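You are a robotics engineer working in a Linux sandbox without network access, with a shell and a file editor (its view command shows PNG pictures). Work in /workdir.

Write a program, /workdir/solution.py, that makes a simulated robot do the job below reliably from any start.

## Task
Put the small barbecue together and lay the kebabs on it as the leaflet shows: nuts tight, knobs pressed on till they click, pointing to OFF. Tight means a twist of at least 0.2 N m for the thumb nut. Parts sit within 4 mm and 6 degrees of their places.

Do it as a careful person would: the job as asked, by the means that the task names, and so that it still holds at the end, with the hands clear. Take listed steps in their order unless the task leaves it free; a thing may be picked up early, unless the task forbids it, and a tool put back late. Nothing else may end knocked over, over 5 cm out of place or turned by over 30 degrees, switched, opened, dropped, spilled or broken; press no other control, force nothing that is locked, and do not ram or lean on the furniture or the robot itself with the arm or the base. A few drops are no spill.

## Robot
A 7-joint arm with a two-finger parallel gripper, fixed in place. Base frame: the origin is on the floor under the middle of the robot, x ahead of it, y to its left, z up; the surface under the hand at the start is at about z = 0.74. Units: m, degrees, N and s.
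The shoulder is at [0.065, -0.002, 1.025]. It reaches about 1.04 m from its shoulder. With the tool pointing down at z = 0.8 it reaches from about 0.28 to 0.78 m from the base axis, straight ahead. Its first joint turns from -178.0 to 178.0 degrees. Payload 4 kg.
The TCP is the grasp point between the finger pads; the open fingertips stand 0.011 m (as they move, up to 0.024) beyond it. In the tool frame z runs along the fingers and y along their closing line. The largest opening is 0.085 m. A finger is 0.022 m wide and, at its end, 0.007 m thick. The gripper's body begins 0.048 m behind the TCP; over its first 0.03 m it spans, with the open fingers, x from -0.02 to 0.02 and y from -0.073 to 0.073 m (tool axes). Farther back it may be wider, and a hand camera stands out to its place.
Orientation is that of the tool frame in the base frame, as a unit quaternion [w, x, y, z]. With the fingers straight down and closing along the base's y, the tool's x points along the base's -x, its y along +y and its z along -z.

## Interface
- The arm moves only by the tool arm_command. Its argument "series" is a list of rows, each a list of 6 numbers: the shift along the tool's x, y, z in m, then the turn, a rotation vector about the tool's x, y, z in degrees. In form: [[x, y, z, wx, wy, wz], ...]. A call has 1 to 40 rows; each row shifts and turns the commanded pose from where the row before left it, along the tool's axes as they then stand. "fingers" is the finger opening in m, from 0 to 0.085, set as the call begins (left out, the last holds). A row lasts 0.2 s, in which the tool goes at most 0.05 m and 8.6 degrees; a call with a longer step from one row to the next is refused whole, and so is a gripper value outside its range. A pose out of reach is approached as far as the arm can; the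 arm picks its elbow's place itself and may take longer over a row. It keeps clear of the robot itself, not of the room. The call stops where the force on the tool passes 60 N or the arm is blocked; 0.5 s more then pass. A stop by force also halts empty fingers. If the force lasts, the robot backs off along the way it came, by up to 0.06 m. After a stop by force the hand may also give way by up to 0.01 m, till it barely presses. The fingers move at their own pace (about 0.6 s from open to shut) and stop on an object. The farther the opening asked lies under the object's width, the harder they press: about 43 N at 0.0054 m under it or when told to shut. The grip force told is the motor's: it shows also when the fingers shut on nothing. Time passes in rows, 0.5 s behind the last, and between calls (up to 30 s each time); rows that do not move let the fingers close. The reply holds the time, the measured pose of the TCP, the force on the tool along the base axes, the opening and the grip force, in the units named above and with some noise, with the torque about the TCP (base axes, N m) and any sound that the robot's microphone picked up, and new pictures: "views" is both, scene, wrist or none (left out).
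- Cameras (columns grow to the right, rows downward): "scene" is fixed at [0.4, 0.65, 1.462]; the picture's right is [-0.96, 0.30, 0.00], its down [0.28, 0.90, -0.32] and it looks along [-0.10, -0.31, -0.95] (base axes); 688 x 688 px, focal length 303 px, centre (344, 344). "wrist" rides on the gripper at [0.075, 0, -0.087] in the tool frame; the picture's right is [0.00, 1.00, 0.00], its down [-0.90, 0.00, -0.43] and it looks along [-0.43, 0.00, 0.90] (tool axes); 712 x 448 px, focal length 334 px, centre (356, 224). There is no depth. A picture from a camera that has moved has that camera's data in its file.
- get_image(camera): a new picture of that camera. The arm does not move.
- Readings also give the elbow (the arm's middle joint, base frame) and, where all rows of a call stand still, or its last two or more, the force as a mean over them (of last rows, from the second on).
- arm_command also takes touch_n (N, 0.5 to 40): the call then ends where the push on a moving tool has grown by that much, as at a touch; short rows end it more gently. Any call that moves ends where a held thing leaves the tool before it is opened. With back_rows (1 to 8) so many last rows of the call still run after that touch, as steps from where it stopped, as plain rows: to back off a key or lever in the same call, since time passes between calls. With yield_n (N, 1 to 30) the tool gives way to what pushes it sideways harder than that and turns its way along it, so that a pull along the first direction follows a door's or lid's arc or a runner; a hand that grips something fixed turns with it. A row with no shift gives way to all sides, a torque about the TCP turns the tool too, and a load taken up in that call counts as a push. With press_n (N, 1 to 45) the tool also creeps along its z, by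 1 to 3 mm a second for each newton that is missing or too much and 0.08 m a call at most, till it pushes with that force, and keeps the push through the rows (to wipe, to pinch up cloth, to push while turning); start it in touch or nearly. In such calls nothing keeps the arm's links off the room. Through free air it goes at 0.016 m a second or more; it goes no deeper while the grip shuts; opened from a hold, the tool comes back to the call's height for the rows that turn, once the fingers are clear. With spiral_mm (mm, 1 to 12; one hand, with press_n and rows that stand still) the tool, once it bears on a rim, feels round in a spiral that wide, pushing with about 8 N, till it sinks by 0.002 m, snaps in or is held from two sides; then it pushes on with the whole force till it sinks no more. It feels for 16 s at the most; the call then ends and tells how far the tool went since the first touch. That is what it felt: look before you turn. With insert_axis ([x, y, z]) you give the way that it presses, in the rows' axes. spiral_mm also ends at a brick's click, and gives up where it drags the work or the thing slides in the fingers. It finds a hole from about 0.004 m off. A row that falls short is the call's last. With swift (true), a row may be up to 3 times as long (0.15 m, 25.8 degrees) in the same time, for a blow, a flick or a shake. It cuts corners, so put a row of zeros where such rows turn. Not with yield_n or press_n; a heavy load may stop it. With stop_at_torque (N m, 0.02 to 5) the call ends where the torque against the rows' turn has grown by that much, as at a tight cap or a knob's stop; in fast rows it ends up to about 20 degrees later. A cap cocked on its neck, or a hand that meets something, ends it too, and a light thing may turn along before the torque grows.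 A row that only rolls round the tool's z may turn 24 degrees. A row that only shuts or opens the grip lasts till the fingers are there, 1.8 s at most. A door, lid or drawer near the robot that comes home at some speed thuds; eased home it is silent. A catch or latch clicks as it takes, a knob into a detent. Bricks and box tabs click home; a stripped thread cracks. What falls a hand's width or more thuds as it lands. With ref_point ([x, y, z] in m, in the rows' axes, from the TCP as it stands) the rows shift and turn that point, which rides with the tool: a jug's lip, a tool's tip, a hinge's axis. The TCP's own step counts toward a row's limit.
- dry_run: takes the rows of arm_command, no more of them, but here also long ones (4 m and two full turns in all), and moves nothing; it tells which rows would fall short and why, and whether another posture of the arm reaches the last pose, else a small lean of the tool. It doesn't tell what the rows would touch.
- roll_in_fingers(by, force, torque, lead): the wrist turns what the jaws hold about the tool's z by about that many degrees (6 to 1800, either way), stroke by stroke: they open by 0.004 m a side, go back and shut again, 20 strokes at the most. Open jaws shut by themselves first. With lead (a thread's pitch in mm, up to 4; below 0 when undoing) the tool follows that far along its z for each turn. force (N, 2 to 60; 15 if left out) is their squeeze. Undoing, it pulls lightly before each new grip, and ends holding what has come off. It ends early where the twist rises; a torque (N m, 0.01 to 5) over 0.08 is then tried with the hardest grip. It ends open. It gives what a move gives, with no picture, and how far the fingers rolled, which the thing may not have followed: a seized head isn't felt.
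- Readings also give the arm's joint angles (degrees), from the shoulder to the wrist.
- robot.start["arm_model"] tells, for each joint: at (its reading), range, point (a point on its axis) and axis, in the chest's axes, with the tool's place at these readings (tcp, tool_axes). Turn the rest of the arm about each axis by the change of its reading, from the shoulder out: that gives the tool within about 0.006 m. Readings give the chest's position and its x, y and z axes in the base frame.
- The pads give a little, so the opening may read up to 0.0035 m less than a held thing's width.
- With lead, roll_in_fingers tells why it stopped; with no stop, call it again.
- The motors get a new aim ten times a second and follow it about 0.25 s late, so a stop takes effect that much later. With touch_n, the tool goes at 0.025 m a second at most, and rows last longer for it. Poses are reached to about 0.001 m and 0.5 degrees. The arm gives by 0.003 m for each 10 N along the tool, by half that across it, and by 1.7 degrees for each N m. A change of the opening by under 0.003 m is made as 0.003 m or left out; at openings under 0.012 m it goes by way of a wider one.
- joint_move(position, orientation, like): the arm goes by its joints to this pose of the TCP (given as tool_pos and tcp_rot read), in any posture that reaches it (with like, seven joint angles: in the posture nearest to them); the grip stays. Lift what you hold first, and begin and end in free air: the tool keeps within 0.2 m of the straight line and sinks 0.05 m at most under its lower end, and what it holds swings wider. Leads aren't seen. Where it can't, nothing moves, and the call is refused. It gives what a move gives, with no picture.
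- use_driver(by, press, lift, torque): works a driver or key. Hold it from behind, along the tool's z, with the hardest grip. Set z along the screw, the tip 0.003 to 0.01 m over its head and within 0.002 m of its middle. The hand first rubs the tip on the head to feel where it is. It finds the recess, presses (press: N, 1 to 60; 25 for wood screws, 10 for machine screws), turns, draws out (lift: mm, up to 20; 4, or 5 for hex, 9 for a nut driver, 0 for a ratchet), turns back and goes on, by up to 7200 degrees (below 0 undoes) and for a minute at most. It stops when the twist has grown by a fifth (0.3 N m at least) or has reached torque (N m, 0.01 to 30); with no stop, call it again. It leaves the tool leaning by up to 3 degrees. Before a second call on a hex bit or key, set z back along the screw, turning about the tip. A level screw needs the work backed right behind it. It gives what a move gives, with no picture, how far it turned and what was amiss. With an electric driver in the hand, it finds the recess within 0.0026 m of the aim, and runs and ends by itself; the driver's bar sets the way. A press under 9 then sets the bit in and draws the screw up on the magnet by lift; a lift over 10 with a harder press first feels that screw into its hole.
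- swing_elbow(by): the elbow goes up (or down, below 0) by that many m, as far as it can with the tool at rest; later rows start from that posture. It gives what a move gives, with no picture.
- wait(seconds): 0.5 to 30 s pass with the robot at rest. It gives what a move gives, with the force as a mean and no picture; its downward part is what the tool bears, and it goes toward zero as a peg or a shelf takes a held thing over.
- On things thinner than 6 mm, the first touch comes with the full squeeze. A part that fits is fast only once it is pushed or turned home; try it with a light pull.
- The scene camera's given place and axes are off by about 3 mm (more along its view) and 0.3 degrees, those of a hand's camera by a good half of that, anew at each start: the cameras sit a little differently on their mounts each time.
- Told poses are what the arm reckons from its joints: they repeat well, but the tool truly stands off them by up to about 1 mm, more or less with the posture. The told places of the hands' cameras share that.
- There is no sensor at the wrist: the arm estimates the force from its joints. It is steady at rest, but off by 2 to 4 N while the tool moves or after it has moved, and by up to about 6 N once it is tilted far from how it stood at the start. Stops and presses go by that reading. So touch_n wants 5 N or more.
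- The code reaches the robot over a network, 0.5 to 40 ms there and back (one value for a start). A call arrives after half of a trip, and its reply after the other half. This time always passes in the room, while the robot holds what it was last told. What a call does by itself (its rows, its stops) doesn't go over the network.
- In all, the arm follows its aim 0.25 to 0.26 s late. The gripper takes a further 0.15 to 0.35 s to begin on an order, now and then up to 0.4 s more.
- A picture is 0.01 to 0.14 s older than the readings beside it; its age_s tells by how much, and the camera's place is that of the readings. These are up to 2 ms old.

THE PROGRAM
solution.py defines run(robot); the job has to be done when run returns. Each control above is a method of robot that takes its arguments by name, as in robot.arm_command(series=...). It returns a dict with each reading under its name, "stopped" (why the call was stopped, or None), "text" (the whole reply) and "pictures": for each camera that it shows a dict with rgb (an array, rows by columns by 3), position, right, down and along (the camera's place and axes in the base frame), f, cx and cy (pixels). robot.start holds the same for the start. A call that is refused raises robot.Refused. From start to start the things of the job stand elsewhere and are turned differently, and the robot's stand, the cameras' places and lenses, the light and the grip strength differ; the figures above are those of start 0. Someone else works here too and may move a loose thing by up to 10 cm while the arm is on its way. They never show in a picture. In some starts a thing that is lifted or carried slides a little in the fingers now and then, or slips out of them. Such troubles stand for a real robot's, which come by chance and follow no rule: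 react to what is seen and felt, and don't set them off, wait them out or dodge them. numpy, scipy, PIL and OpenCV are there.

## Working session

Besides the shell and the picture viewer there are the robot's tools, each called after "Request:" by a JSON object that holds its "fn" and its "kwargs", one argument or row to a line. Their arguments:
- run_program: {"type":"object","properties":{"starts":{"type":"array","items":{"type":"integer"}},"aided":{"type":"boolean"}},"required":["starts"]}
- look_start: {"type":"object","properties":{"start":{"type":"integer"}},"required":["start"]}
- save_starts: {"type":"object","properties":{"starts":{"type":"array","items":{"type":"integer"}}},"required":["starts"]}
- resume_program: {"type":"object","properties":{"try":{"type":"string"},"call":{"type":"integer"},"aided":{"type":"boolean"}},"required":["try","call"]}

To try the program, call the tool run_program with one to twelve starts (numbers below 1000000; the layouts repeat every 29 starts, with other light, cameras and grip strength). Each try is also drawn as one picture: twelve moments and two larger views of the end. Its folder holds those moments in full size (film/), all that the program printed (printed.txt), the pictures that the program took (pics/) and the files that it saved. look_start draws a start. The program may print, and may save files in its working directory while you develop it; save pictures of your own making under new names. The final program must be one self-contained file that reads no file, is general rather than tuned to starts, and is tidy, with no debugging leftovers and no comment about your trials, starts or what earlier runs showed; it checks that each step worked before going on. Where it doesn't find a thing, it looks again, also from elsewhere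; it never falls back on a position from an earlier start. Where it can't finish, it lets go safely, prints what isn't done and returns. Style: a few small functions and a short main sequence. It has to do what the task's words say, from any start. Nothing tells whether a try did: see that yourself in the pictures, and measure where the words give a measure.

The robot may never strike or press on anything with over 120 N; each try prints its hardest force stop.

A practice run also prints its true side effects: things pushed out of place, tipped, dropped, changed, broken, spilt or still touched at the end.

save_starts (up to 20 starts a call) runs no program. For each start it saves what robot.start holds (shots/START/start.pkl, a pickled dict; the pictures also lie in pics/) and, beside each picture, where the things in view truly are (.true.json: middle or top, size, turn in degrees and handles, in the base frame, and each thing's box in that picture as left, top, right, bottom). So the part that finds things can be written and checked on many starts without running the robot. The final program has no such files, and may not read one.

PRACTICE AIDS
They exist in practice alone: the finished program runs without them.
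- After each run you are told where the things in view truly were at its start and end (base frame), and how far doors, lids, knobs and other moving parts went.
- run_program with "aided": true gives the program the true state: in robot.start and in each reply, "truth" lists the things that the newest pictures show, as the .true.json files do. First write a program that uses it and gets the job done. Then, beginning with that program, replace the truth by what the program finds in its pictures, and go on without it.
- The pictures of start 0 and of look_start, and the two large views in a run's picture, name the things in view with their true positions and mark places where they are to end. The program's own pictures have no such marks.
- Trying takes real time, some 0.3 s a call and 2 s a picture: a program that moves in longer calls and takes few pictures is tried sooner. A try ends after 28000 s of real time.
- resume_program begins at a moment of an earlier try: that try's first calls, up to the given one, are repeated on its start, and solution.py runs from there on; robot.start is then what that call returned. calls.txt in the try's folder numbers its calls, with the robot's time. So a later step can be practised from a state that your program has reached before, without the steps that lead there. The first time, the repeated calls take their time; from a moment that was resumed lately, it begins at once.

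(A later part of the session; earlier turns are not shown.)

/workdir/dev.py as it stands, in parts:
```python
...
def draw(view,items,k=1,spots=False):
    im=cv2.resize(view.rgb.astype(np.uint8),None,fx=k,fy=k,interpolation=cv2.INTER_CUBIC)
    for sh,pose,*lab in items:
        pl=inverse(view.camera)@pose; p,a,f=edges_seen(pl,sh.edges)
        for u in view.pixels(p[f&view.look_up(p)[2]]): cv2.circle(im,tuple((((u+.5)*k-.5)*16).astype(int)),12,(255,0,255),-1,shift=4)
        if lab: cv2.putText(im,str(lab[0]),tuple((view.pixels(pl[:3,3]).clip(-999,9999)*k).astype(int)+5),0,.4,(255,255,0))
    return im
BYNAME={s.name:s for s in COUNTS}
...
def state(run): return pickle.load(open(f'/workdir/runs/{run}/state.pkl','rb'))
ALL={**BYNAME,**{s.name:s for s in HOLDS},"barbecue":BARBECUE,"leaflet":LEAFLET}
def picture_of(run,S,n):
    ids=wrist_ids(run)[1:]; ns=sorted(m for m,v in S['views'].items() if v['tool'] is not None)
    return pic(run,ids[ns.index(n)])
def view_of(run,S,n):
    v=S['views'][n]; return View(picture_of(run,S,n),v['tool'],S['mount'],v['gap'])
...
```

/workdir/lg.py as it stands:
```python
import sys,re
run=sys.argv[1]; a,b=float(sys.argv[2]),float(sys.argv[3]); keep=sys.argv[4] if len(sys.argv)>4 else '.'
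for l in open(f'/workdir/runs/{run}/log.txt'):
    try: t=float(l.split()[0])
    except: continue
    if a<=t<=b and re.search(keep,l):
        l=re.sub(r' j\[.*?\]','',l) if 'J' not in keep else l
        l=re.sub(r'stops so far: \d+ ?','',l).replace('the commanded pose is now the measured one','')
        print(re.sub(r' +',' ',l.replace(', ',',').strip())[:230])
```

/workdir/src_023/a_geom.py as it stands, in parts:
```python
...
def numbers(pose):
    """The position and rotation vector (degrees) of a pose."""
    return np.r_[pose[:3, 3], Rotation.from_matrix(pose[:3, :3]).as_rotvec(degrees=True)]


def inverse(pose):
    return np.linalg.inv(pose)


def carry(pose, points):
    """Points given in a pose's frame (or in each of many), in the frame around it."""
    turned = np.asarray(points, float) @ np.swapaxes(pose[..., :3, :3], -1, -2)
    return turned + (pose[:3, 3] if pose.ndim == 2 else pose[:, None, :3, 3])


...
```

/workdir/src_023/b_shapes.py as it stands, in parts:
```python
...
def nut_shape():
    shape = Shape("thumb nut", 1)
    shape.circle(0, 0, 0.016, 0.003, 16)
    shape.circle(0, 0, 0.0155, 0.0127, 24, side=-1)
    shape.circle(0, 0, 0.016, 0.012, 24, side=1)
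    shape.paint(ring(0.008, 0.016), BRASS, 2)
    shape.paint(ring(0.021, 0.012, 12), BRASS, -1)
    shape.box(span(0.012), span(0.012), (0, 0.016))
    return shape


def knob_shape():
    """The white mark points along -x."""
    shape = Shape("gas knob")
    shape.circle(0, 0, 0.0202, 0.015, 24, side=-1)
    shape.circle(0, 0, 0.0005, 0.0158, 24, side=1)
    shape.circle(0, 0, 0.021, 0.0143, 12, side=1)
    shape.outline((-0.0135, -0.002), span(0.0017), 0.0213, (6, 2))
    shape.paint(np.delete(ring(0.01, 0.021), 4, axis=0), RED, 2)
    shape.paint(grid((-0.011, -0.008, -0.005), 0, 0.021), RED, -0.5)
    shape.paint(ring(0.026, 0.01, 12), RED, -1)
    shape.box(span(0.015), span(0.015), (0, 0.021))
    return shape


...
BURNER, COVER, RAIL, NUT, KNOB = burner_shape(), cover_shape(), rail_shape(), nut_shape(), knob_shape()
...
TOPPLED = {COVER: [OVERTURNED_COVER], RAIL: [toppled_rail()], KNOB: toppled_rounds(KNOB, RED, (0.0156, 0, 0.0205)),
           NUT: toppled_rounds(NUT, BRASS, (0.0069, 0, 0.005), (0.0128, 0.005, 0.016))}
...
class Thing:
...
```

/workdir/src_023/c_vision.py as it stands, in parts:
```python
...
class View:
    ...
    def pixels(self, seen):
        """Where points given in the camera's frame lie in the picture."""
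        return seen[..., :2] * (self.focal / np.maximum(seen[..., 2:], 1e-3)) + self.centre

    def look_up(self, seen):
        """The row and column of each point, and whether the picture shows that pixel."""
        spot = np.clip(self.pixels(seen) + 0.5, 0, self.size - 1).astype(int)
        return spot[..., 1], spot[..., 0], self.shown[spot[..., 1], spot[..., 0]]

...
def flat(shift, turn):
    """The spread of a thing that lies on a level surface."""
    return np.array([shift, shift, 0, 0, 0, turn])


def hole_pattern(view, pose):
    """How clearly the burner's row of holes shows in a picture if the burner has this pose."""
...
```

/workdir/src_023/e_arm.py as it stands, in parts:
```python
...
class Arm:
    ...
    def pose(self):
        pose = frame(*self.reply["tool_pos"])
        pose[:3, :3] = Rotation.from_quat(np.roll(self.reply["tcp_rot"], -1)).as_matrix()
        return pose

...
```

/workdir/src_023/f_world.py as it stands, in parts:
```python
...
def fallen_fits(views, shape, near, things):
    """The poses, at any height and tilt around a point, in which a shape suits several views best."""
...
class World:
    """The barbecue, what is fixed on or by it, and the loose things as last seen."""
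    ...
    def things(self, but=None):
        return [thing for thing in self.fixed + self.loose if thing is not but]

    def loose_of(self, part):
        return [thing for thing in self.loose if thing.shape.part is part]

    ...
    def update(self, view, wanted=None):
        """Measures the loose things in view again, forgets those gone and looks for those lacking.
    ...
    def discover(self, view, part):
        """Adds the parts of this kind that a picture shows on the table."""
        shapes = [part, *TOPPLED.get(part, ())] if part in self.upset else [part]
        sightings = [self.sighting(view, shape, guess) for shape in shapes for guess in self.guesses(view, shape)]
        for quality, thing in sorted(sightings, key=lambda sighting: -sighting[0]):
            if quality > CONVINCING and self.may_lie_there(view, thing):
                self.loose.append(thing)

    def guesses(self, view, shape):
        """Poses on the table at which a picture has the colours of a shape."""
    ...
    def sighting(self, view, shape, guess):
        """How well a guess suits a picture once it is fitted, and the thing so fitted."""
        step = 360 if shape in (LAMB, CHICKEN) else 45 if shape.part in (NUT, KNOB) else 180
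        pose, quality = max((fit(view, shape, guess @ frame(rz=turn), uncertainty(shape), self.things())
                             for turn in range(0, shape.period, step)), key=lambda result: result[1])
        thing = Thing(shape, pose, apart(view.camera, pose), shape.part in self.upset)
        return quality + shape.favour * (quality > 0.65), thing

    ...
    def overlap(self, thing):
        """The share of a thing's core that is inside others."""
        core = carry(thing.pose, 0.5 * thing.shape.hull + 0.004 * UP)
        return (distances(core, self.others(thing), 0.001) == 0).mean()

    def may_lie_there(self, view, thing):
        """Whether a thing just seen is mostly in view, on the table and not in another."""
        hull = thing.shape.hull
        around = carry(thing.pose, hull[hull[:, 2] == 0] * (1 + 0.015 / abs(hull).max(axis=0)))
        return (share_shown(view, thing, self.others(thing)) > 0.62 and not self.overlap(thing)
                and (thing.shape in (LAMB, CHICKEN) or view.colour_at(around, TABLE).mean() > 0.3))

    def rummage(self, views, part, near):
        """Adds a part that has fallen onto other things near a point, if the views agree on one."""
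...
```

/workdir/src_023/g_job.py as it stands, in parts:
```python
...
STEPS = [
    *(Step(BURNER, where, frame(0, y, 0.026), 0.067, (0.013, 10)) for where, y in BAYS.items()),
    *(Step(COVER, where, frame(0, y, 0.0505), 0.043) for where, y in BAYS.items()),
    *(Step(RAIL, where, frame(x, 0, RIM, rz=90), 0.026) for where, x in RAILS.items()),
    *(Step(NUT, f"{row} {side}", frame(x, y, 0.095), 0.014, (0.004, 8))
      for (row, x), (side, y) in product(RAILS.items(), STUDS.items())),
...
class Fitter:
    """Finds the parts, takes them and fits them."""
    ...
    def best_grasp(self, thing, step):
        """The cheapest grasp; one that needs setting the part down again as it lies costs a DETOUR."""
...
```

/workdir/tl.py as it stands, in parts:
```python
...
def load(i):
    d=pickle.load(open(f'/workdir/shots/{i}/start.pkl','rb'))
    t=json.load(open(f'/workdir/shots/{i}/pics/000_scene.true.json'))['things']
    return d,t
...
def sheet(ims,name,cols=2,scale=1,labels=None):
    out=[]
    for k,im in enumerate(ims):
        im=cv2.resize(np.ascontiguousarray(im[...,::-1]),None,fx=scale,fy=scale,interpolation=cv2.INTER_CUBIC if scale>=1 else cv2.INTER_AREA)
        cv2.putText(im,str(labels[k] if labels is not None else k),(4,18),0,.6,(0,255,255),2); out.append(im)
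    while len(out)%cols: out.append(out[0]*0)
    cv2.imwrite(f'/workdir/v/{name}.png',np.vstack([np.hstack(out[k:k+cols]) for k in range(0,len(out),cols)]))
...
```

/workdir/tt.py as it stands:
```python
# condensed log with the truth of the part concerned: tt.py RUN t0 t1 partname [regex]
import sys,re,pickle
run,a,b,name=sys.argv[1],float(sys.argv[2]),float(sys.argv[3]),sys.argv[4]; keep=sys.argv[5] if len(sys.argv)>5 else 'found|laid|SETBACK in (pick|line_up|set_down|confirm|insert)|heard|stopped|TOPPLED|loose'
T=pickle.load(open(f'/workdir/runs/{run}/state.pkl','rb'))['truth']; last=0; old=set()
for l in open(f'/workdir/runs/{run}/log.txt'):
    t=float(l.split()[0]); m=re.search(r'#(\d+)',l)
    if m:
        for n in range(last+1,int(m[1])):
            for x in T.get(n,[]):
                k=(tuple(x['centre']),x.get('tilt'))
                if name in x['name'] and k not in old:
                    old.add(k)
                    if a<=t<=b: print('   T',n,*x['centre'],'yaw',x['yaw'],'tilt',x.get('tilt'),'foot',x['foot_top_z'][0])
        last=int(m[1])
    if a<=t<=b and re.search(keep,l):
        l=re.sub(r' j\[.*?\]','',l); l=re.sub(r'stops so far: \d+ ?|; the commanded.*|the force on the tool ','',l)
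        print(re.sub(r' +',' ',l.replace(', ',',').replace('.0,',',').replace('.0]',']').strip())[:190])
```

```bash
cd /workdir && python3 tt.py 023_start157 660 716 rail . | cut -c1-170 | grep -v "fit " | head -50; echo; python3 tt.py 023_start158 0 1600 rail 'found skewer|laid skewer|rail.*SETB|TOPPLED skewer' | head -30
```

```text
   T 381 0.832 0.186 0.777 yaw -69.0 tilt 16 foot 0.76
660.7 #382 arm_ 6 {} p[0.8132,0.2312,0.8715] F[1.9,-0.5,-0.1] g0.0/28.1 stopped in row 5: the held thing left the tool
660.7 recover front skewer rail
662.6 #383 arm_ 5 {'fingers': 0.022} p[0.8132,0.2313,0.8715] F[1.7,-0.1,0.2] g0.0221/0.0
664.5 #384 arm_ 7 {} p[0.8134,0.2317,0.9515] F[1.1,0.2,-1.3] g0.0221/0.0
666.9 #385 arm_ 5 {'fingers': 0.085} p[0.8134,0.2317,0.9511] F[0.9,0.5,-0.5] g0.0851/0.0
666.9 track_down
   T 386 0.806 0.201 0.747 yaw -65.0 tilt 109 foot 0.731
671.6 #387 arm_ 19 {} p[0.7884,0.2338,0.962] F[1,1.2,0] g0.0851/0.1
671.6 do front skewer rail
671.6 pick front skewer rail
671.6 find front skewer rail
671.6 examine
674.1 #389 arm_ 6 {} p[0.7941,0.1989,0.8348] F[1.3,0.7,-1.3] g0.0851/0.0
674.1 loose [('skewer rail on its side',[807.3,201.9,740,0,0,114.8])]
674.1 found skewer rail on its side [807.3,201.9,740,0,0,114.8] grasp [-0,10,31.4,-0,29.9,177.5] 0.0
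678.4 #391 arm_ 16 {} p[0.7981,0.1978,0.9122] F[1.5,0.1,-1.4] g0.0851/0.1
678.4 find front skewer rail
678.4 found skewer rail on its side [807.6,201.7,740,0,0,114.8] grasp [-0,10,31.4,-0,29.9,177.5] 0.0
680.7 #393 arm_ 5 {'fingers': 0.038} p[0.7981,0.1979,0.912] F[1.5,0.1,-1.4] g0.0381/0.1
682.2 #394 arm_ 5 {} p[0.7844,0.1907,0.8167] F[1.4,-1,0.5] g0.0381/0.2
683.5 #396 arm_ 3 {} p[0.7898,0.1936,0.7986] F[0.4,1.1,1] g0.0381/0.0
684.5 #397 arm_ 2 {} p[0.7897,0.1936,0.7999] F[0.1,0.7,0.7] g0.0381/0.0
686.6 #398 arm_ 8 {'touch_n': 10} p[0.7981,0.1977,0.7711] F[0.1,0.1,1.8] g0.0381/0.0
688.5 #399 arm_ 5 {'fingers': 0.0} p[0.8002,0.1983,0.7755] F[2.6,0.3,3] g0.004/33.5
688.5 SETBACK in pick the jaws did not get it
688.5 recover front skewer rail
690.9 #400 arm_ 5 {'fingers': 0.022} p[0.8001,0.1983,0.7755] F[1.4,-0.2,-0.5] g0.0221/0.0
692.8 #401 arm_ 7 {} p[0.7998,0.1983,0.8554] F[2.2,-0.8,-1.3] g0.0221/0.0
694.9 #402 arm_ 5 {'fingers': 0.085} p[0.7999,0.1983,0.8557] F[2.2,-0.9,-1.7] g0.0851/0.0
694.9 pick front skewer rail
694.9 find front skewer rail
694.9 examine
   T 403 0.797 0.197 0.747 yaw -65.0 tilt 109 foot 0.731
699.2 #404 arm_ 16 {} p[0.7847,0.1944,0.8349] F[0.7,0.1,0.8] g0.0851/0.1
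699.2 loose [('skewer rail on its side',[798.2,197.3,740,0,0,114.8])]
699.2 found skewer rail on its side [798.2,197.3,740,0,0,114.8] grasp [-0,10,31.4,-0,29.9,177.5] 0.0
703.5 #406 arm_ 16 {} p[0.789,0.1936,0.9117] F[1.1,-1.8,0.1] g0.0851/0.0
703.5 find front skewer rail
703.5 found skewer rail on its side [798.1,197.2,740,0,0,114.7] grasp [-0,10,31.4,-0,29.9,177.5] 0.0
705.9 #408 arm_ 5 {'fingers': 0.038} p[0.7887,0.1936,0.9108] F[1.6,-0.4,0.2] g0.0376/0.0
707.4 #409 arm_ 5 {} p[0.7749,0.1865,0.816] F[1.5,2,-0.3] g0.0376/0.1
708.7 #411 arm_ 3 {} p[0.7803,0.1897,0.7991] F[0.5,-2.2,0.6] g0.0376/0.0
709.6 #412 arm_ 2 {} p[0.7794,0.1887,0.7989] F[0.7,-1,0.8] g0.0376/0.0
710.5 #413 arm_ 2 {} p[0.7804,0.189,0.8001] F[2.1,0.3,0.6] g0.0376/0.2
712.7 #414 arm_ 8 {'touch_n': 10} p[0.7888,0.193,0.7716] F[0.8,0.4,1.5] g0.0376/0.0
714.8 #415 arm_ 5 {'fingers': 0.0} p[0.7904,0.1933,0.7757] F[1.3,0.7,3.1] g0.004/32.6
714.8 SETBACK in pick the jaws did not get it
714.8 recover front skewer rail

   T 2 0.581 0.43 0.755 yaw -168.0 tilt 0 foot 0.74
   T 2 0.646 0.301 0.755 yaw 13.0 tilt 0 foot 0.74
248.0 found skewer rail [644.8,300.2,740,0,0,13] grasp [0,0,31.9,-0,0,0] 0.0
251.3 found skewer rail [645.3,300.3,740,0,0,13] grasp [0,0,31.9,-0,0,0] 0.0
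   T 130 0.646 0.301 0.775 yaw 13.0 tilt 0 foot 0.76
   T 138 0.642 0.301 0.755 yaw 2.0 tilt 0 foot 0.74
283.5 TOPPLED skewer rail 0 140 [(0,[0.581,0.43,0.755]),(0,[0.642,0.301,0.755])]
1039.5 found skewer rail [641,300.7,740,0,0,1.9] grasp [0,0,31.9,-0,0,0] 0.0
1042.2 found skewer rail [640.8,300.9,740,0,0,1.9] grasp [0,0,31.9,-0,0,0] 0.0
   T 568 0.641 0.301 0.775 yaw 2.0 tilt 1 foot 0.759
   T 570 0.616 -0.075 0.896 yaw -89.0 tilt 0 foot 0.879
   T 572 0.616 -0.075 0.865 yaw -89.0 tilt 0 foot 0.849
   T 574 0.617 -0.074 0.866 yaw -88.0 tilt 1 foot 0.85
   T 578 0.616 -0.074 0.84 yaw -89.0 tilt 1 foot 0.825
1070.2 found skewer rail [580.3,430.1,740,0,0,12.4] grasp [0,0,31.9,-0,0,0] 0.0
   T 582 0.616 -0.074 0.84 yaw -89.0 tilt 0 foot 0.825
1074.9 found skewer rail [580.5,429.5,740,0,0,12.4] grasp [0,0,31.9,-0,0,0] 0.0
   T 592 0.581 0.43 0.775 yaw -168.0 tilt 0 foot 0.76
   T 595 0.431 -0.08 0.895 yaw 92.0 tilt 0 foot 0.879
   T 597 0.431 -0.079 0.865 yaw 91.0 tilt 0 foot 0.849
   T 599 0.431 -0.08 0.865 yaw 92.0 tilt 0 foot 0.85
   T 601 0.43 -0.08 0.84 yaw 92.0 tilt 0 foot 0.825
```

```bash
cd /workdir && python3 tt.py 023_start164 120 490 burner 'found|laid|loose|DROPPED' | cut -c1-150 | grep -v "foot 0.7[5-9]\|foot 0.8"; echo; python3 tt.py 023_start157 70 410 burner 'found|laid|loose|DROPPED' | cut -c1-150| grep -v "foot 0.7[5-9]\|foot 0.8"; python3 - <<'E'
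import pickle
T=pickle.load(open('/workdir/runs/023_start164/state.pkl','rb'))['truth']
print([x for x in T[sorted(T)[-1]] if 'burner' in x['name']][:1])
E
```

```text
122.9 DROPPED burner tube 66
   T 73 0.605 0.397 0.75 yaw -146.0 tilt 90 foot 0.74
137.8 loose [('burner tube rolled',[604.4,396.8,740,0,0,26.2])]
137.8 found burner tube rolled [604.4,396.8,740,0,0,26.2] grasp [70.6,0,27.2,-0,-6,-0] 3.4
140.4 found burner tube rolled [604.4,396.8,740,0,0,26.2] grasp [70.6,0,27.2,-0,-6,-0] 3.4
173.8 laid burner tube rolled [780,-20,740,-0,-0,-148.1] [0,0,0,0,0,0]
173.8 found burner tube rolled [780,-20,740,-0,-0,-148.1] grasp [9,-0,26.2,64.5,-0,168] 5.5
182.2 found burner tube rolled [780.6,-19.8,740,-0,-0,-148.2] grasp [9,-0,26.2,64.5,-0,168] 5.5
   T 99 0.781 -0.02 0.75 yaw -141.0 tilt 90 foot 0.74
217.2 laid burner tube on end [400,400,740,0,0,-15.5] [0,0,0,0,0,0]
217.2 found burner tube on end [400,400,740,0,0,-15.5] grasp [-16,0,104.2,-0,-42,-0] 5.5
222.7 found burner tube on end [400,400,740,0,0,-15.5] grasp [-16,0,104.2,-0,-42,-0] 5.5
   T 119 0.399 0.4 0.819 yaw 165.0 tilt 90 foot 0.74
258.9 laid burner tube [730,-50,740,-0,-0,-162.2] [0,0,0,0,0,0]
   T 139 0.731 -0.05 0.75 yaw -72.0 tilt 90 foot 0.74
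270.1 loose [('burner tube rolled',[731.2,-49.7,740,0,0,18.2])]
270.1 found burner tube rolled [731.2,-49.7,740,0,0,18.2] grasp [0,0,26.4,-0,0,0] 0.0
272.9 found burner tube rolled [731.5,-49.3,740,0,0,18.3] grasp [0,0,26.4,-0,0,0] 0.0
306.6 laid burner tube rolled [730,-50,740,-0,-0,-163.1] [0,0,0,0,0,0]
306.6 found burner tube rolled [730,-50,740,-0,-0,-163.1] grasp [9,-0,26.2,64.5,-0,168] 5.5
316.1 found burner tube rolled [730.4,-49.3,740,-0,-0,-162.9] grasp [9,-0,26.2,64.5,-0,168] 5.5
349.6 laid burner tube on end [390,370,740,0,0,-6] [0,0,0,0,0,0]
349.6 found burner tube on end [390,370,740,0,0,-6] grasp [-16,0,104.2,-0,-42,-0] 5.5
353.8 found burner tube on end [390,370,740,0,0,-6] grasp [-16,0,104.2,-0,-42,-0] 5.5
   T 179 0.39 0.369 0.819 yaw -6.0 tilt 90 foot 0.74
390.4 laid burner tube [670,430,740,-0,-0,-169.1] [0,0,0,0,0,0]
   T 199 0.671 0.43 0.75 yaw -58.0 tilt 90 foot 0.74
405.9 loose [('burner tube rolled',[670.8,430.6,740,0,0,11.2])]
405.9 found burner tube rolled [670.8,430.6,740,0,0,11.2] grasp [-1.4,0,27.2,-0,-6,-0] 0.5
408.6 found burner tube rolled [670.9,430.7,740,0,0,11.3] grasp [-1.4,0,27.2,-0,-6,-0] 0.5
443.7 laid burner tube rolled [730,-50,740,-0,-0,-162.1] [0,0,0,0,0,0]
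443.7 found burner tube rolled [730,-50,740,-0,-0,-162.1] grasp [9,-0,26.2,64.5,-0,168] 5.5
453.7 found burner tube rolled [730.8,-51,740,-0,-0,-162.4] grasp [9,-0,26.2,64.5,-0,168] 5.5
   T 227 0.731 -0.051 0.75 yaw -159.0 tilt 90 foot 0.74
486.9 laid burner tube on end [790,0,740,0,0,-46.7] [0,0,0,0,0,0]
489.6 found flame cover [398,658.9,740,0,0,19] grasp [-1.1,0,25,-0,-6,-0] 0.5

76.5 DROPPED burner tube 33
82.7 found burner tube [628,78.1,740,0,0,143.1] grasp [-0,-0,26.4,-0,-0,180] 0.0
85.1 found burner tube [627.9,78.3,740,0,0,143.2] grasp [-0,-0,26.4,-0,-0,180] 0.0
138.1 loose [('burner tube rolled',[607,-1.5,740,0,0,154.6])]
138.1 found burner tube rolled [607,-1.5,740,0,0,154.6] grasp [9,-0,26.2,64.5,-0,168] 5.5
142.5 found burner tube rolled [607,-1.5,740,0,0,154.6] grasp [9,-0,26.2,64.5,-0,168] 5.5
173.6 laid burner tube on end [590,60,740,0,0,-57.1] [0,0,0,0,0,0]
173.6 found burner tube on end [590,60,740,0,0,-57.1] grasp [-16,0,104.2,-0,-42,-0] 5.5
177.7 found burner tube on end [590,60,740,0,0,-57.1] grasp [-16,0,104.2,-0,-42,-0] 5.5
   T 103 0.59 0.061 0.819 yaw 33.0 tilt 90 foot 0.74
   T 118 0.582 -0.002 0.75 yaw -43.0 tilt 90 foot 0.74
214.7 loose [('burner tube rolled',[581.8,-2.6,740,0,0,136.9])]
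214.7 found burner tube rolled [581.8,-2.6,740,0,0,136.9] grasp [9,-0,26.2,64.5,-0,168] 5.5
218.7 found burner tube rolled [581.8,-2.6,740,0,0,136.9] grasp [9,-0,26.2,64.5,-0,168] 5.5
254.5 laid burner tube on end [630,40,740,0,0,76.7] [0,0,0,0,0,0]
254.5 found burner tube on end [630,40,740,0,0,76.7] grasp [-16,0,104.2,-0,-42,-0] 5.5
258.6 found burner tube on end [630,40,740,0,0,76.7] grasp [-16,0,104.2,-0,-42,-0] 5.5
   T 148 0.631 0.04 0.819 yaw -103.0 tilt 90 foot 0.74
308.8 laid burner tube [130,-700,740,0,0,146.8] [0,0,0,0,0,0]
   T 170 0.131 -0.7 0.75 yaw -132.0 tilt 90 foot 0.74
321.2 loose [('burner tube rolled',[130.3,-700.4,740,0,0,146.7])]
321.2 found burner tube rolled [130.3,-700.4,740,0,0,146.7] grasp [9,-0,26.2,64.5,-0,168] 5.5
326.4 found burner tube rolled [130.3,-700.4,740,0,0,146.7] grasp [9,-0,26.2,64.5,-0,168] 5.5
360.8 laid burner tube on end [160,-720,740,-0,-0,-96.7] [0,0,0,0,0,0]
360.8 found burner tube on end [160,-720,740,-0,-0,-96.7] grasp [-16,0,104.2,-0,-42,-0] 5.5
366.7 found burner tube on end [160,-720,740,-0,-0,-96.7] grasp [-16,0,104.2,-0,-42,-0] 5.5
   T 196 0.162 -0.721 0.819 yaw 173.0 tilt 90 foot 0.74
399.3 laid burner tube [100,-670,740,0,0,152.1] [0,0,0,0,0,0]
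405.6 loose [('burner tube',[99.1,-670.8,740,0,0,151.3])]
405.6 found burner tube [99.1,-670.8,740,0,0,151.3] grasp [-0,-0,26.4,-0,-0,180] 0.0
   T 215 0.1 -0.671 0.75 yaw 61.0 tilt 0 foot 0.74
409.3 found burner tube [99.3,-671,740,0,0,151.4] grasp [-0,-0,26.4,-0,-0,180] 0.0
[{'name': 'burner tube', 'centre': [0.791, 0.0, 0.819], 'size': [0.02, 0.159, 0.02], 'yaw': 43.0, 'tilt': 90, 'foot_top_z': [0.74, 0.899]}]
```

```bash
cd /workdir && cat > t27.py <<'E'
from dev import *
import re
ims=[]
for run in sys.argv[1:]:
    S=state(run)
    for m,a,p,q,sp,g in S['fits']:
        if a=='burner tube' and np.allclose(sp,flat(.001,.5)):
            v=view_of(run,S,m); pose=v.camera@p
            tr=[t for t in S['truth'].get(m,[]) if t['name']==a and np.linalg.norm(np.array(t['centre'][:2])-pose[:2,3])<.02]
            sc=[hole_pattern(v,pose@s.rest) for s in (BURNER,*ROLLED_BURNERS)]
            c=carry(inverse(pose),v.camera[:3,3])
            print(run[-3:],m,round(q,2),'tilt',tr and tr[0]['tilt'],np.round(sc,3),'cam',c.round(2))
            xs=np.linspace(-.09,.09,360); side=np.cross([1,0,0],c-[0,0,.01]); side/=np.linalg.norm(side)
            P=np.array([[np.array([x,0,.01])+side*k for x in xs] for k in np.linspace(-.016,.016,64)])
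            u=v.pixels(carry(p,P.reshape(-1,3))).reshape(64,360,2).astype(np.float32)
            im=cv2.remap(v.rgb,u[...,0],u[...,1],cv2.INTER_CUBIC); cv2.putText(im,f'{run[-3:]} {m}',(2,10),0,.4,(255,255,255)); ims.append(im)
while len(ims)%3: ims.append(0*ims[0])
cv2.imwrite('v/a.png',np.vstack([np.hstack(ims[i:i+3]) for i in range(0,len(ims),3)])[...,::-1])
E
python3 t27.py 023_start164 023_start157 023_start160
```

```text
164 76 0.99 tilt 90 [0.002 0.    0.    0.   ] cam [0.04 0.01 0.2 ]
164 79 0.99 tilt 90 [0.001 0.    0.    0.011] cam [0.03 0.13 0.17]
164 139 1.0 tilt 90 [0.002 0.    0.    0.   ] cam [ 0.03 -0.01  0.2 ]
164 142 0.99 tilt 90 [0.001 0.002 0.    0.   ] cam [ 0.03 -0.13  0.17]
164 199 1.0 tilt 90 [0.003 0.    0.    0.   ] cam [0.03 0.02 0.2 ]
164 202 0.98 tilt 90 [0.002 0.002 0.    0.   ] cam [ 0.03 -0.13  0.17]
164 205 0.97 tilt 90 [0.001 0.    0.    0.019] cam [0.03 0.13 0.17]
157 80 1.0 tilt [] [0.001 0.    0.    0.   ] cam [-0.03 -0.01  0.2 ]
157 82 0.99 tilt [] [0.001 0.001 0.    0.   ] cam [-0.03 -0.13  0.17]
157 121 1.0 tilt 90 [0.002 0.    0.    0.   ] cam [-0.03 -0.03  0.2 ]
157 124 0.99 tilt 90 [0.001 0.014 0.    0.   ] cam [-0.03 -0.13  0.17]
157 127 0.69 tilt 90 [0.008 0.    0.    0.004] cam [-0.03  0.13  0.17]
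157 170 1.0 tilt 90 [0.001 0.    0.    0.   ] cam [-0.02  0.03  0.2 ]
157 172 0.99 tilt 90 [0.    0.001 0.    0.   ] cam [-0.03 -0.13  0.17]
157 174 0.98 tilt 90 [0.002 0.    0.    0.03 ] cam [-0.01  0.1   0.17]
157 215 0.99 tilt 0 [0.12 0.   0.   0.  ] cam [-0.02  0.03  0.2 ]
160 57 1.0 tilt 90 [0.002 0.    0.    0.   ] cam [0.03 0.02 0.2 ]
160 61 0.99 tilt 90 [0.001 0.    0.    0.   ] cam [0.03 0.13 0.17]
160 137 1.0 tilt 90 [0.003 0.    0.    0.   ] cam [ 0.02 -0.03  0.2 ]
160 139 1.0 tilt 90 [0.002 0.024 0.    0.   ] cam [ 0.01 -0.06  0.17]
160 141 0.97 tilt 90 [0.001 0.    0.    0.001] cam [0.03 0.13 0.17]
160 200 1.0 tilt 0 [0.147 0.    0.    0.   ] cam [ 0.01 -0.03  0.2 ]
160 211 1.0 tilt 0 [0.151 0.    0.    0.   ] cam [ 0.02 -0.03  0.2 ]
```

View /workdir/v/a.png

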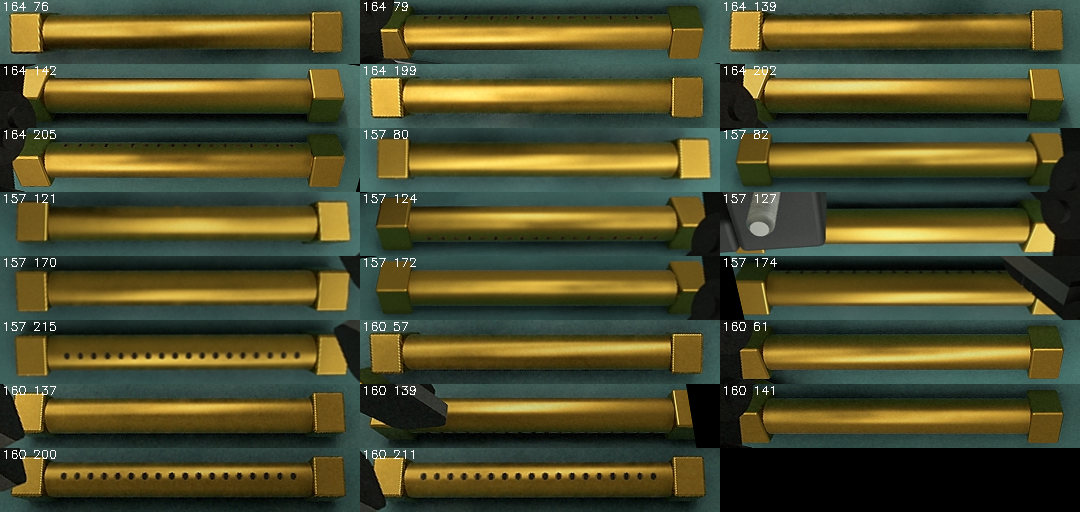

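```bash
cd /workdir && for s in 158 162 163 159; do echo == $s; python3 tt.py 023_start$s 0 3000 cover 'found flame|laid flame|loose.*flame|TOPPLED flame|DEAD|PHASE2' | cut -c1-170 | grep -v "foot 0.7[5-9]\|foot 0.8" | sed -n '/TOPPLED/,$p' | head -24; done
```

```text
== 158
248.0 TOPPLED flame cover 180 118 [(90,[0.39,0.17,0.819]),(0,[0.613,0.153,0.754])]
660.4 PHASE2
   T 339 0.383 0.188 0.82 yaw -2.0 tilt 103 foot 0.737
   T 341 0.37 0.174 0.762 yaw -1.0 tilt 152 foot 0.729
   T 349 0.371 0.174 0.763 yaw 0.0 tilt 156 foot 0.73
   T 357 0.371 0.17 0.762 yaw 15.0 tilt 154 foot 0.729
   T 389 0.37 0.166 0.772 yaw 18.0 tilt 153 foot 0.731
   T 392 0.371 0.158 0.752 yaw 15.0 tilt 153 foot 0.728
882.6 found flame cover [612.7,152,740,0,0,170.1] grasp [-47.1,-0,25.5,-18.8,-0,179] 3.0
886.8 found flame cover [612.7,152.5,740,0,0,170] grasp [-47.1,-0,25.5,-18.8,-0,179] 3.0
920.8 loose [('flame cover overturned',[371.7,158.5,740,0,0,-75.5])]
920.8 found flame cover overturned [371.7,158.5,740,0,0,-75.5] grasp [-53.2,9.8,36.5,59.4,38.3,154.7] 7.9
927.3 found flame cover overturned [371.7,158.5,740,0,0,-75.5] grasp [-53.2,9.8,36.5,59.4,38.3,154.7] 7.9
960.3 laid flame cover on end [390,210,740,0,0,114.9] [0,0,0,0,0,0]
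960.3 found flame cover on end [390,210,740,0,0,114.9] grasp [-8.8,0,101.7,-0,-42,-0] 5.5
965.8 found flame cover on end [390,210,740,0,0,114.9] grasp [-8.8,0,101.7,-0,-42,-0] 5.5
   T 509 0.39 0.21 0.819 yaw 25.0 tilt 90 foot 0.74
997.7 laid flame cover [420,180,740,0,0,17.5] [0,0,0,0,0,0]
1001.0 loose [('flame cover',[419.4,179.2,740,0,0,17.1])]
1001.0 found flame cover [419.4,179.2,740,0,0,17.1] grasp [0,0,24.1,-0,0,0] 0.0
   T 527 0.42 0.18 0.754 yaw -73.0 tilt 0 foot 0.74
1003.2 found flame cover [419.7,179.4,740,0,0,17.1] grasp [0,0,24.1,-0,0,0] 0.0
== 162
310.4 TOPPLED flame cover 180 141 [(153,[0.314,0.668,0.752]),(0,[0.356,0.509,0.754])]
648.7 PHASE2
1078.6 found flame cover [355.8,509,740,0,0,44.2] grasp [47.1,2.4,30.5,-8,12,-0.8] 7.0
1082.1 found flame cover [356.2,509,740,0,0,44.4] grasp [47.1,2.4,30.5,-8,12,-0.8] 7.0
== 163
298.4 TOPPLED flame cover 180 139 [(90,[0.289,0.63,0.819]),(0,[0.475,0.585,0.754])]
   T 139 0.289 0.63 0.819 yaw 70.0 tilt 90 foot 0.74
787.9 PHASE2
   T 405 0.349 0.618 0.753 yaw 45.0 tilt 165 foot 0.734
   T 405 0.477 0.587 0.754 yaw -136.0 tilt 0 foot 0.74
   T 500 0.358 0.621 0.752 yaw 45.0 tilt 153 foot 0.728
1271.6 found flame cover [474.6,585.3,740,0,0,134.1] grasp [47.1,2.4,30.5,-8,12,-0.8] 7.0
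1276.3 found flame cover [476.9,587.1,740,0,0,133.6] grasp [47.1,2.4,30.5,-8,12,-0.8] 7.0
   T 650 0.482 0.592 0.754 yaw -137.0 tilt 0 foot 0.74
1300.6 loose [('flame cover overturned',[-597.4,-728.9,740,-0,-0,-92.5]),('flame cover',[482.3,592.4,740,0,0,132.9])]
1300.6 found flame cover [482.3,592.4,740,0,0,132.9] grasp [47.1,2.4,30.5,-8,12,-0.8] 7.0
1305.2 found flame cover [482.9,592.3,740,0,0,133] grasp [47.1,2.4,30.5,-8,12,-0.8] 7.0
== 159
252.2 TOPPLED flame cover 180 117 [(90,[0.29,0.39,0.819]),(0,[0.502,0.407,0.754])]
584.2 PHASE2
   T 320 0.293 0.39 0.82 yaw -94.0 tilt 90 foot 0.74
   T 323 0.293 0.389 0.819 yaw -94.0 tilt 90 foot 0.74
   T 392 0.295 0.386 0.819 yaw -109.0 tilt 90 foot 0.74
   T 404 0.359 0.39 0.763 yaw -85.0 tilt 27 foot 0.74
931.3 found flame cover [502.2,406.8,740,0,0,19.1] grasp [20,0,24.1,-0,0,0] 0.8
938.0 found flame cover [502.5,407,740,0,0,19.1] grasp [20,0,24.1,-0,0,0] 0.8
   T 496 0.356 0.437 0.752 yaw 85.0 tilt 153 foot 0.728
973.2 loose [('flame cover overturned',[355.9,432.6,740,0,0,175.2])]
973.2 found flame cover overturned [355.9,432.6,740,0,0,175.2] grasp [-47.1,10.2,37.2,18,-42.3,-171] 3.0
977.4 found flame cover overturned [355.3,433.1,740,0,0,175.5] grasp [-47.1,10.2,37.2,18,-42.3,-171] 3.0
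1005.7 laid flame cover overturned [340,680,740,0,0,164.8] [0,0,0,0,0,0]
1005.7 found flame cover overturned [340,680,740,0,0,164.8] grasp [6.8,9.8,36.5,-26.5,41.2,-10.2] 5.5
1015.5 found flame cover overturned [341.2,679.1,740,0,0,164.6] grasp [6.8,9.8,36.5,-26.5,41.2,-10.2] 5.5
   T 536 0.341 0.684 0.752 yaw 74.0 tilt 153 foot 0.728
1047.7 laid flame cover on end [140,550,740,0,0,-13.9] [0,0,0,0,0,0]
1047.7 found flame cover on end [140,550,740,0,0,-13.9] grasp [-8.8,-0,101.7,-64.5,-0,168] 5.5
1054.4 found flame cover on end [140,550,740,0,0,-13.9] grasp [-8.8,-0,101.7,-64.5,-0,168] 5.5
   T 558 0.139 0.55 0.819 yaw 76.0 tilt 90 foot 0.74
1089.1 laid flame cover [130,570,740,0,0,-7.9] [0,0,0,0,0,0]
   T 580 0.129 0.571 0.769 yaw 80.0 tilt 11 foot 0.74
   T 588 0.127 0.572 0.769 yaw 80.0 tilt 11 foot 0.74
   T 667 0.126 0.572 0.769 yaw 80.0 tilt 11 foot 0.74
```

```bash
cd /workdir && cat > t28.py <<'E'
# discover() on every picture that shows a toppled part resting on the table
from dev import *
from collections import defaultdict
name=sys.argv[1]; part=BYNAME[name]; runs=sys.argv[2:]
Z={'flame cover':(.752,),'skewer rail':(.747,),'thumb nut':(.753,.748,.752),'gas knob':(.756,.75,.751)}[name]
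ims=[]
for run in runs:
    S=state(run); groups=defaultdict(list)
    for n,T in S['truth'].items():
        if n not in S['views'] or S['views'][n]['tool'] is None: continue
        for t in T:
            if t['name']==name and t['tilt']>45 and t['centre'][2] in Z: groups[(*np.round(t['centre'][:2],2),t['tilt'])].append((n,t))
    for k,g in groups.items():
        out=[]
        g=[(np.linalg.norm((S['views'][n]['tool']@S['mount'])[:3,3]-t['centre']),n,t) for n,t in g]
        g=sorted([x for x in g if x[0]<.42],key=lambda x:x[0]); g=g[::1+len(g)//7]
        for d,n,t in g:
            v=view_of(run,S,n)
            if not v.look_up(carry(inverse(v.camera),t['centre']))[2]: continue
            w=World(); w.barbecue=S['barbecue']; w.fixed=[Thing(ALL[a],p) for a,p in S['fixed'][:2]]; w.upset.add(part)
            sg=[w.sighting(v,s,gu) for s in (part,*TOPPLED[part]) for gu in w.guesses(v,s)]
            sg=sorted([(q,th) for q,th in sg if np.linalg.norm(th.pose[:2,3]-t['centre'][:2])<(.07 if part is RAIL else .03)],key=lambda x:-x[0])
            txt=f'{n}@{d:.2f}:'+','.join(f"{'U' if th.shape is part else th.shape.name.split()[-1][0]}{q:.2f}e{1e3*np.linalg.norm(th.pose[:2,3]-t['centre'][:2]):.0f}{'' if w.may_lie_there(v,th) else 'x'}" for q,th in sg[:2])
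            out.append(txt)
            if not sg or sg[0][0]<.72 or sg[0][1].shape is part:
                im=draw(v,[(sg[0][1].shape,sg[0][1].pose)] if sg else [],2); u=v.pixels(carry(inverse(v.camera),t['centre']))*2
                s=int((.3 if part is RAIL else .2 if part is COVER else .06)*668/d)
                c=cv2.resize(cv2.getRectSubPix(im,(s,s),tuple(map(float,u))),(300,300),interpolation=cv2.INTER_AREA); cv2.putText(c,run[-3:]+' '+txt[:24],(2,12),0,.45,(255,255,0)); ims.append(c)
        if out: print(run[-3:],*k,' '.join(out))
ims=ims[::1+len(ims)//13][:12]
if ims:
    while len(ims)%4: ims.append(0*ims[0])
    cv2.imwrite('v/a.png',np.vstack([np.hstack(ims[i:i+4]) for i in range(0,len(ims),4)])[...,::-1])
E
python3 t28.py 'flame cover' 023_start158 023_start159 023_start162 023_start163
```

```text
158 0.37 0.16 153 485@0.19:o0.94e1,o0.60e9
159 0.36 0.44 153 515@0.19:o0.83e4,U0.53e7
159 0.34 0.68 153 540@0.19: 536@0.21:o0.40e14,U0.20e20
162 0.31 0.67 153 188@0.33:o1.04e5,U0.64e2
163 0.36 0.62 153 664@0.13:o0.55e16x,U0.45e9x 556@0.39:U0.59e14,o0.53e2
```

```bash
cd /workdir && python3 lg.py 023_start162 1110 1330 '^ *[0-9.]+ [a-zA-Z]|loose|found' | head -30; python3 - <<'E'
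from dev import *
for r in ('162','163','159','164','160'):
    S=state('023_start'+r); print(r,[(a,numbers(p).round(3).tolist()) for a,p in S['loose'] if 'kebab' not in a and a!='tray'])
E
```

```text
1117.5 track_down
1221.2 track_down
1236.7 track_down
1245.3 do back skewer rail
1245.3 pick back skewer rail
1245.3 find back skewer rail
1245.3 found skewer rail [150.0,564.9,740.0,0.0,0.0,46.2] grasp [0.0,0.0,31.9,-0.0,0.0,0.0] 0.0
1251.8 find back skewer rail
1251.8 found skewer rail [149.4,565.1,740.0,0.0,0.0,46.2] grasp [0.0,0.0,31.9,-0.0,0.0,0.0] 0.0
1265.3 inspect
1265.3 line_up back skewer rail
1270.6 inspect
1272.0 inspect
1272.0 insert back skewer rail
1274.3 inspect
1280.7 confirm back skewer rail
1280.7 do front skewer rail
1280.7 pick front skewer rail
1280.7 find front skewer rail
1280.7 examine
1288.0 loose [('skewer rail',[110.8,658.4,740.0,0.0,0.0,49.7])]
1288.0 found skewer rail [110.8,658.4,740.0,0.0,0.0,49.7] grasp [0.0,0.0,31.9,-0.0,0.0,0.0] 0.0
1294.1 find front skewer rail
1294.1 found skewer rail [111.1,658.4,740.0,0.0,0.0,49.6] grasp [0.0,0.0,31.9,-0.0,0.0,0.0] 0.0
1305.9 inspect
1305.9 line_up front skewer rail
1313.3 inspect
1314.6 inspect
1314.6 insert front skewer rail
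1317.0 inspect
162 [('flame cover overturned', [-0.599, -0.739, 0.74, -0.0, -0.0, -113.669])]
163 [('flame cover overturned', [0.36, 0.621, 0.74, 0.0, 0.0, -44.459])]
159 [('burner tube', [0.373, 0.366, 0.74, 0.0, 0.0, 163.934]), ('flame cover', [0.096, 0.586, 0.74, 0.0, 0.0, 174.345]), ('thumb nut', [0.468, -0.027, 0.74, 0.0, 0.0, 0.0]), ('skewer rail on its side', [0.676, 0.388, 0.74, 0.0, 0.0, -64.296])]
164 [('thumb nut', [0.294, 0.482, 0.74, 0.0, 0.0, 0.0]), ('thumb nut', [0.489, 0.417, 0.74, 0.0, 0.0, 0.0]), ('flame cover', [0.568, 0.496, 0.74, 0.0, 0.0, 13.804]), ('thumb nut', [0.747, 0.176, 0.74, 0.0, 0.0, 0.0]), ('gas knob', [0.524, -0.053, 0.74, 0.0, 0.0, -57.548]), ('gas knob', [0.425, -0.034, 0.74, 0.0, 0.0, 19.633]), ('thumb nut', [0.437, -0.083, 0.74, 0.0, 0.0, 0.0]), ('burner tube on end', [0.79, 0.0, 0.74, 0.0, 0.0, -46.74]), ('flame cover overturned', [0.566, 0.502, 0.761, -36.346, -4.823, 13.272])]
160 [('thumb nut', [0.121, 0.343, 0.74, 0.0, 0.0, 0.0]), ('thumb nut', [0.181, 0.263, 0.74, 0.0, 0.0, 0.0]), ('thumb nut', [0.873, 0.049, 0.74, 0.0, 0.0, 0.0]), ('thumb nut', [0.439, 0.04, 0.74, 0.0, 0.0, 0.0]), ('gas knob', [0.377, 0.091, 0.74, -0.0, -0.0, -143.521]), ('gas knob', [0.451, 0.123, 0.74, 0.0, 0.0, -39.1]), ('skewer rail on its side', [0.147, 0.703, 0.74, 0.0, 0.0, 33.983])]
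```

View /workdir/v/a.png

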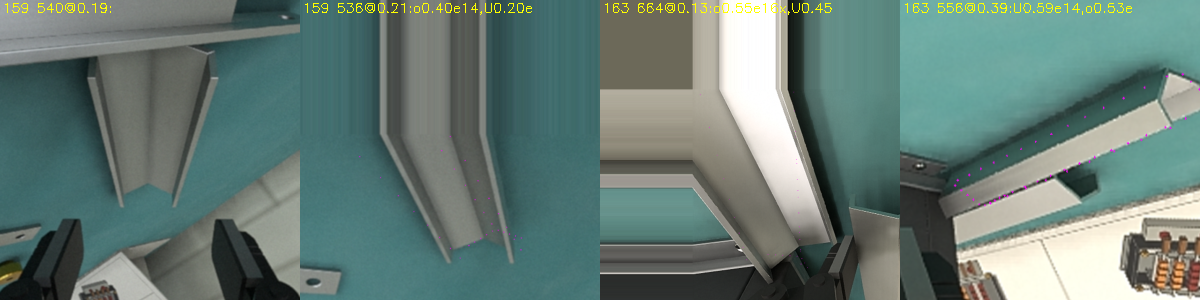

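```bash
cd /workdir && python3 tt.py 023_start164 505 560 cover '.' | grep -v " fit " | cut -c1-140 | head -30; cat > t29.py <<'E'
from dev import *
run=sys.argv[1]; S=state(run)
sheet([picture_of(run,S,int(n))['rgb'] for n in sys.argv[3:]],'a',int(sys.argv[2]),1,sys.argv[3:])
E
grep -n "def sheet" -A10 tl.py
```

```text
506.6 #254 arm_ 8 {'touch_n': 10} p[0.3975,0.6591,0.7645] F[0.8,0.8,1] g0.06/0.0
508.7 #255 arm_ 5 {'fingers': 0.0} p[0.3974,0.659,0.7644] F[0.4,1,1.4] g0.0502/35.8
510.3 #256 arm_ 5 {} p[0.3975,0.6595,0.7844] F[-1,1.9,-1.8] g0.0502/36.1
510.3 inspect
   T 257 0.398 0.66 0.773 yaw 109.0 tilt 0 foot 0.76
511.9 #258 arm_ 5 {} p[0.472,0.6155,0.8561] F[-0.4,0.8,0.4] g0.0502/35.4
513.9 #259 arm_ 5 {'fingers': 0.06520000000000001} p[0.4719,0.6155,0.856] F[-0.5,1,2.1] g0.0657/0.1
516.4 #260 arm_ 5 {'fingers': 0.001} p[0.4719,0.6155,0.856] F[-0.4,1,2] g0.0/25.3
516.4 DROPPED flame cover 257
516.4 recover left flame cover
518.5 #261 arm_ 5 {'fingers': 0.06} p[0.4719,0.6155,0.856] F[-0.5,1.2,2.2] g0.06/0.0
520.5 #262 arm_ 7 {} p[0.4716,0.6155,0.936] F[0.4,-0.9,0.3] g0.06/0.0
522.4 #263 arm_ 5 {'fingers': 0.085} p[0.4716,0.6155,0.936] F[0.2,-1.1,0.4] g0.0851/0.1
522.4 track_down
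   T 264 0.471 0.598 0.761 yaw 104.0 tilt 20 foot 0.74
526.0 #265 arm_ 11 {} p[0.4795,0.6252,0.9605] F[1.1,-0.4,1.1] g0.0851/0.0
528.4 #267 arm_ 5 {} p[0.4242,0.5419,0.9599] F[1.3,0.5,-0.3] g0.0851/0.0
531.3 #269 arm_ 7 {} p[0.3719,0.6985,0.9599] F[0.5,0.1,0.5] g0.0851/0.1
534.7 #271 arm_ 10 {} p[0.5877,0.5528,0.9603] F[1.1,-0.2,0.8] g0.0851/0.1
534.7 do left flame cover
534.7 pick left flame cover
534.7 find left flame cover
534.7 track_down
541.2 #273 arm_ 6 {} p[0.4797,0.6264,0.9597] F[0.2,-1,0] g0.0851/0.0
543.0 #275 arm_ 5 {} p[0.4237,0.5428,0.9592] F[1.9,0.2,0.9] g0.0851/0.2
545.3 #277 arm_ 7 {} p[0.3722,0.699,0.9599] F[-0.6,0.3,1] g0.0851/0.1
548.0 #279 arm_ 10 {} p[0.5869,0.552,0.9593] F[1,-0.2,-0.7] g0.0851/0.2
548.0 track_down
550.5 #281 arm_ 9 {} p[0.4011,0.6689,0.9605] F[0,0,2.5] g0.0851/0.0
552.3 #283 arm_ 5 {} p[0.3556,0.5796,0.9605] F[-0.2,0.7,0.6] g0.0851/0.1
16:def sheet(ims,name,cols=2,scale=1,labels=None):
17-    out=[]
18-    for k,im in enumerate(ims):
19-        im=cv2.resize(np.ascontiguousarray(im[...,::-1]),None,fx=scale,fy=scale,interpolation=cv2.INTER_CUBIC if scale>=1 else cv2.INTER_AREA)
20-        cv2.putText(im,str(labels[k] if labels is not None else k),(4,18),0,.6,(0,255,255),2); out.append(im)
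21-    while len(out)%cols: out.append(out[0]*0)
22-    cv2.imwrite(f'/workdir/v/{name}.png',np.vstack([np.hstack(out[k:k+cols]) for k in range(0,len(out),cols)]))
23-def ray(p,u,v):
24-    r=np.array(p['along'])+np.array(p['right'])*(u-p['cx'])/p['f']+np.array(p['down'])*(v-p['cy'])/p['f']
25-    return r/np.linalg.norm(r)
26-def tri(obs):
```

```bash
cd /workdir && python3 t29.py 023_start164 2 266 268 270 272; cat > t30.py <<'E'
from dev import *
run='023_start164'; S=state(run); views=[view_of(run,S,n) for n in (266,268,270,272)]
w=World(); w.barbecue=S['barbecue']; w.fixed=[Thing(ALL[a],p) for a,p in S['first'][:2]]
w.loose=[Thing(ALL[a],p) for a,p in S['first'][2:] if a!='burner tube' and not (a=='flame cover' and p[1,3]>.6)]
w.upset.add(COVER)
for v in views:
    w.update(v); print([(t.shape.name,t.pose[:2,3].round(2).tolist()) for t in w.loose if t.shape.part in (COVER,RAIL)])
for shape in (COVER,OVERTURNED_COVER):
    for p,q in fallen_fits(views,shape,np.array([.47,.6155,.85]),w.things()): print(shape.name,numbers(p).round(3),round(q,2),round(w.overlap(Thing(shape,p)),2))
E
python3 t30.py
```

```text
[('flame cover', [0.57, 0.5]), ('skewer rail', [0.5, 0.54])]
[('flame cover', [0.57, 0.5]), ('skewer rail', [0.5, 0.54])]
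[('flame cover', [0.57, 0.5]), ('skewer rail', [0.5, 0.54])]
[('flame cover', [0.57, 0.5]), ('skewer rail', [0.5, 0.54])]
flame cover [   0.472    0.594    0.748    3.092  -28.792 -163.752] 0.99 0.0
flame cover [   0.472    0.594    0.748    3.125  -28.69  -163.769] 0.99 0.0
flame cover [  0.472   0.594   0.748 -19.849  -2.104  13.781] 0.99 0.0
flame cover [  0.472   0.594   0.748 -19.821  -2.106  13.778] 0.99 0.0
flame cover overturned [  0.568   0.499   0.75  -33.236  -6.093  12.579] 0.66 0.59
flame cover overturned [  0.566   0.503   0.76  -30.438  -4.963  13.57 ] 0.66 0.17
flame cover overturned [  0.566   0.503   0.761 -30.405  -4.095  13.539] 0.71 0.13
flame cover overturned [  0.566   0.503   0.762 -30.305  -4.164  13.59 ] 0.71 0.13
```

```bash
cd /workdir && cat >> t30.py <<'E'
w.rummage(views,COVER,np.array([.47,.6155,.85]))
f=Fitter.__new__(Fitter); f.world=w
for t in w.loose_of(COVER): print(numbers(t.pose).round(3),f.best_grasp(t,STEPS[2])[0])
for n in (264,266,268,270,272,274,276):
    print(n,[(a[-6:],(view_of(run,S,n).camera@p)[:2,3].round(2).tolist(),round(q,2)) for m,a,p,q,sp,g in S['fits'] if m==n and q>.6 and ('cover' in a or 'rail' in a)])
E
python3 t30.py | tail -9; python3 lg.py 021_start135 100 230 'found|laid'
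```

```text
[ 0.568  0.497  0.74   0.     0.    13.788] 0.8938503637416982
[  0.472   0.594   0.748 -19.849  -2.104  13.781] 4.233254347385462
264 [(' cover', [0.57, 0.5], np.float64(1.0)), ('r rail', [0.5, 0.54], np.float64(0.98))]
266 [(' cover', [0.57, 0.5], np.float64(1.0)), ('r rail', [0.5, 0.54], np.float64(0.94))]
268 [(' cover', [0.57, 0.5], np.float64(1.0)), ('r rail', [0.5, 0.54], np.float64(1.0))]
270 [('r rail', [0.5, 0.54], np.float64(0.91)), ('r rail', [0.5, 0.54], np.float64(0.91))]
272 [(' cover', [0.57, 0.5], np.float64(0.99)), ('r rail', [0.5, 0.54], np.float64(0.96)), ('turned', [0.84, 0.36], np.float64(0.86))]
274 [('r rail', [0.5, 0.54], np.float64(0.96))]
276 [('r rail', [0.5, 0.54], np.float64(1.0))]
123.7 found flame cover [566.5,495.0,740.0,0.0,0.0,13.7] grasp [0.0,0.0,24.1,-0.0,0.0,0.0] 0.0
128.0 found flame cover [396.9,658.8,740.0,0.0,0.0,19.0] grasp [-1.1,0.0,25.0,-0.0,-6.0,-0.0] 0.5
162.3 found flame cover [566.8,495.2,740.0,0.0,0.0,13.8] grasp [0.0,0.0,24.1,-0.0,0.0,0.0] 0.0
165.2 found flame cover [567.1,495.0,740.0,0.0,0.0,13.8] grasp [0.0,0.0,24.1,-0.0,0.0,0.0] 0.0
192.2 found skewer rail [503.8,536.4,740.0,0.0,0.0,14.1] grasp [0.0,0.0,31.9,-0.0,0.0,0.0] 0.0
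196.8 found skewer rail [503.8,536.8,740.0,0.0,0.0,14.1] grasp [0.0,0.0,31.9,-0.0,0.0,0.0] 0.0
228.9 found skewer rail [436.3,586.3,740.0,0.0,0.0,13.7] grasp [0.0,0.0,31.9,-0.0,0.0,0.0] 0.0
```

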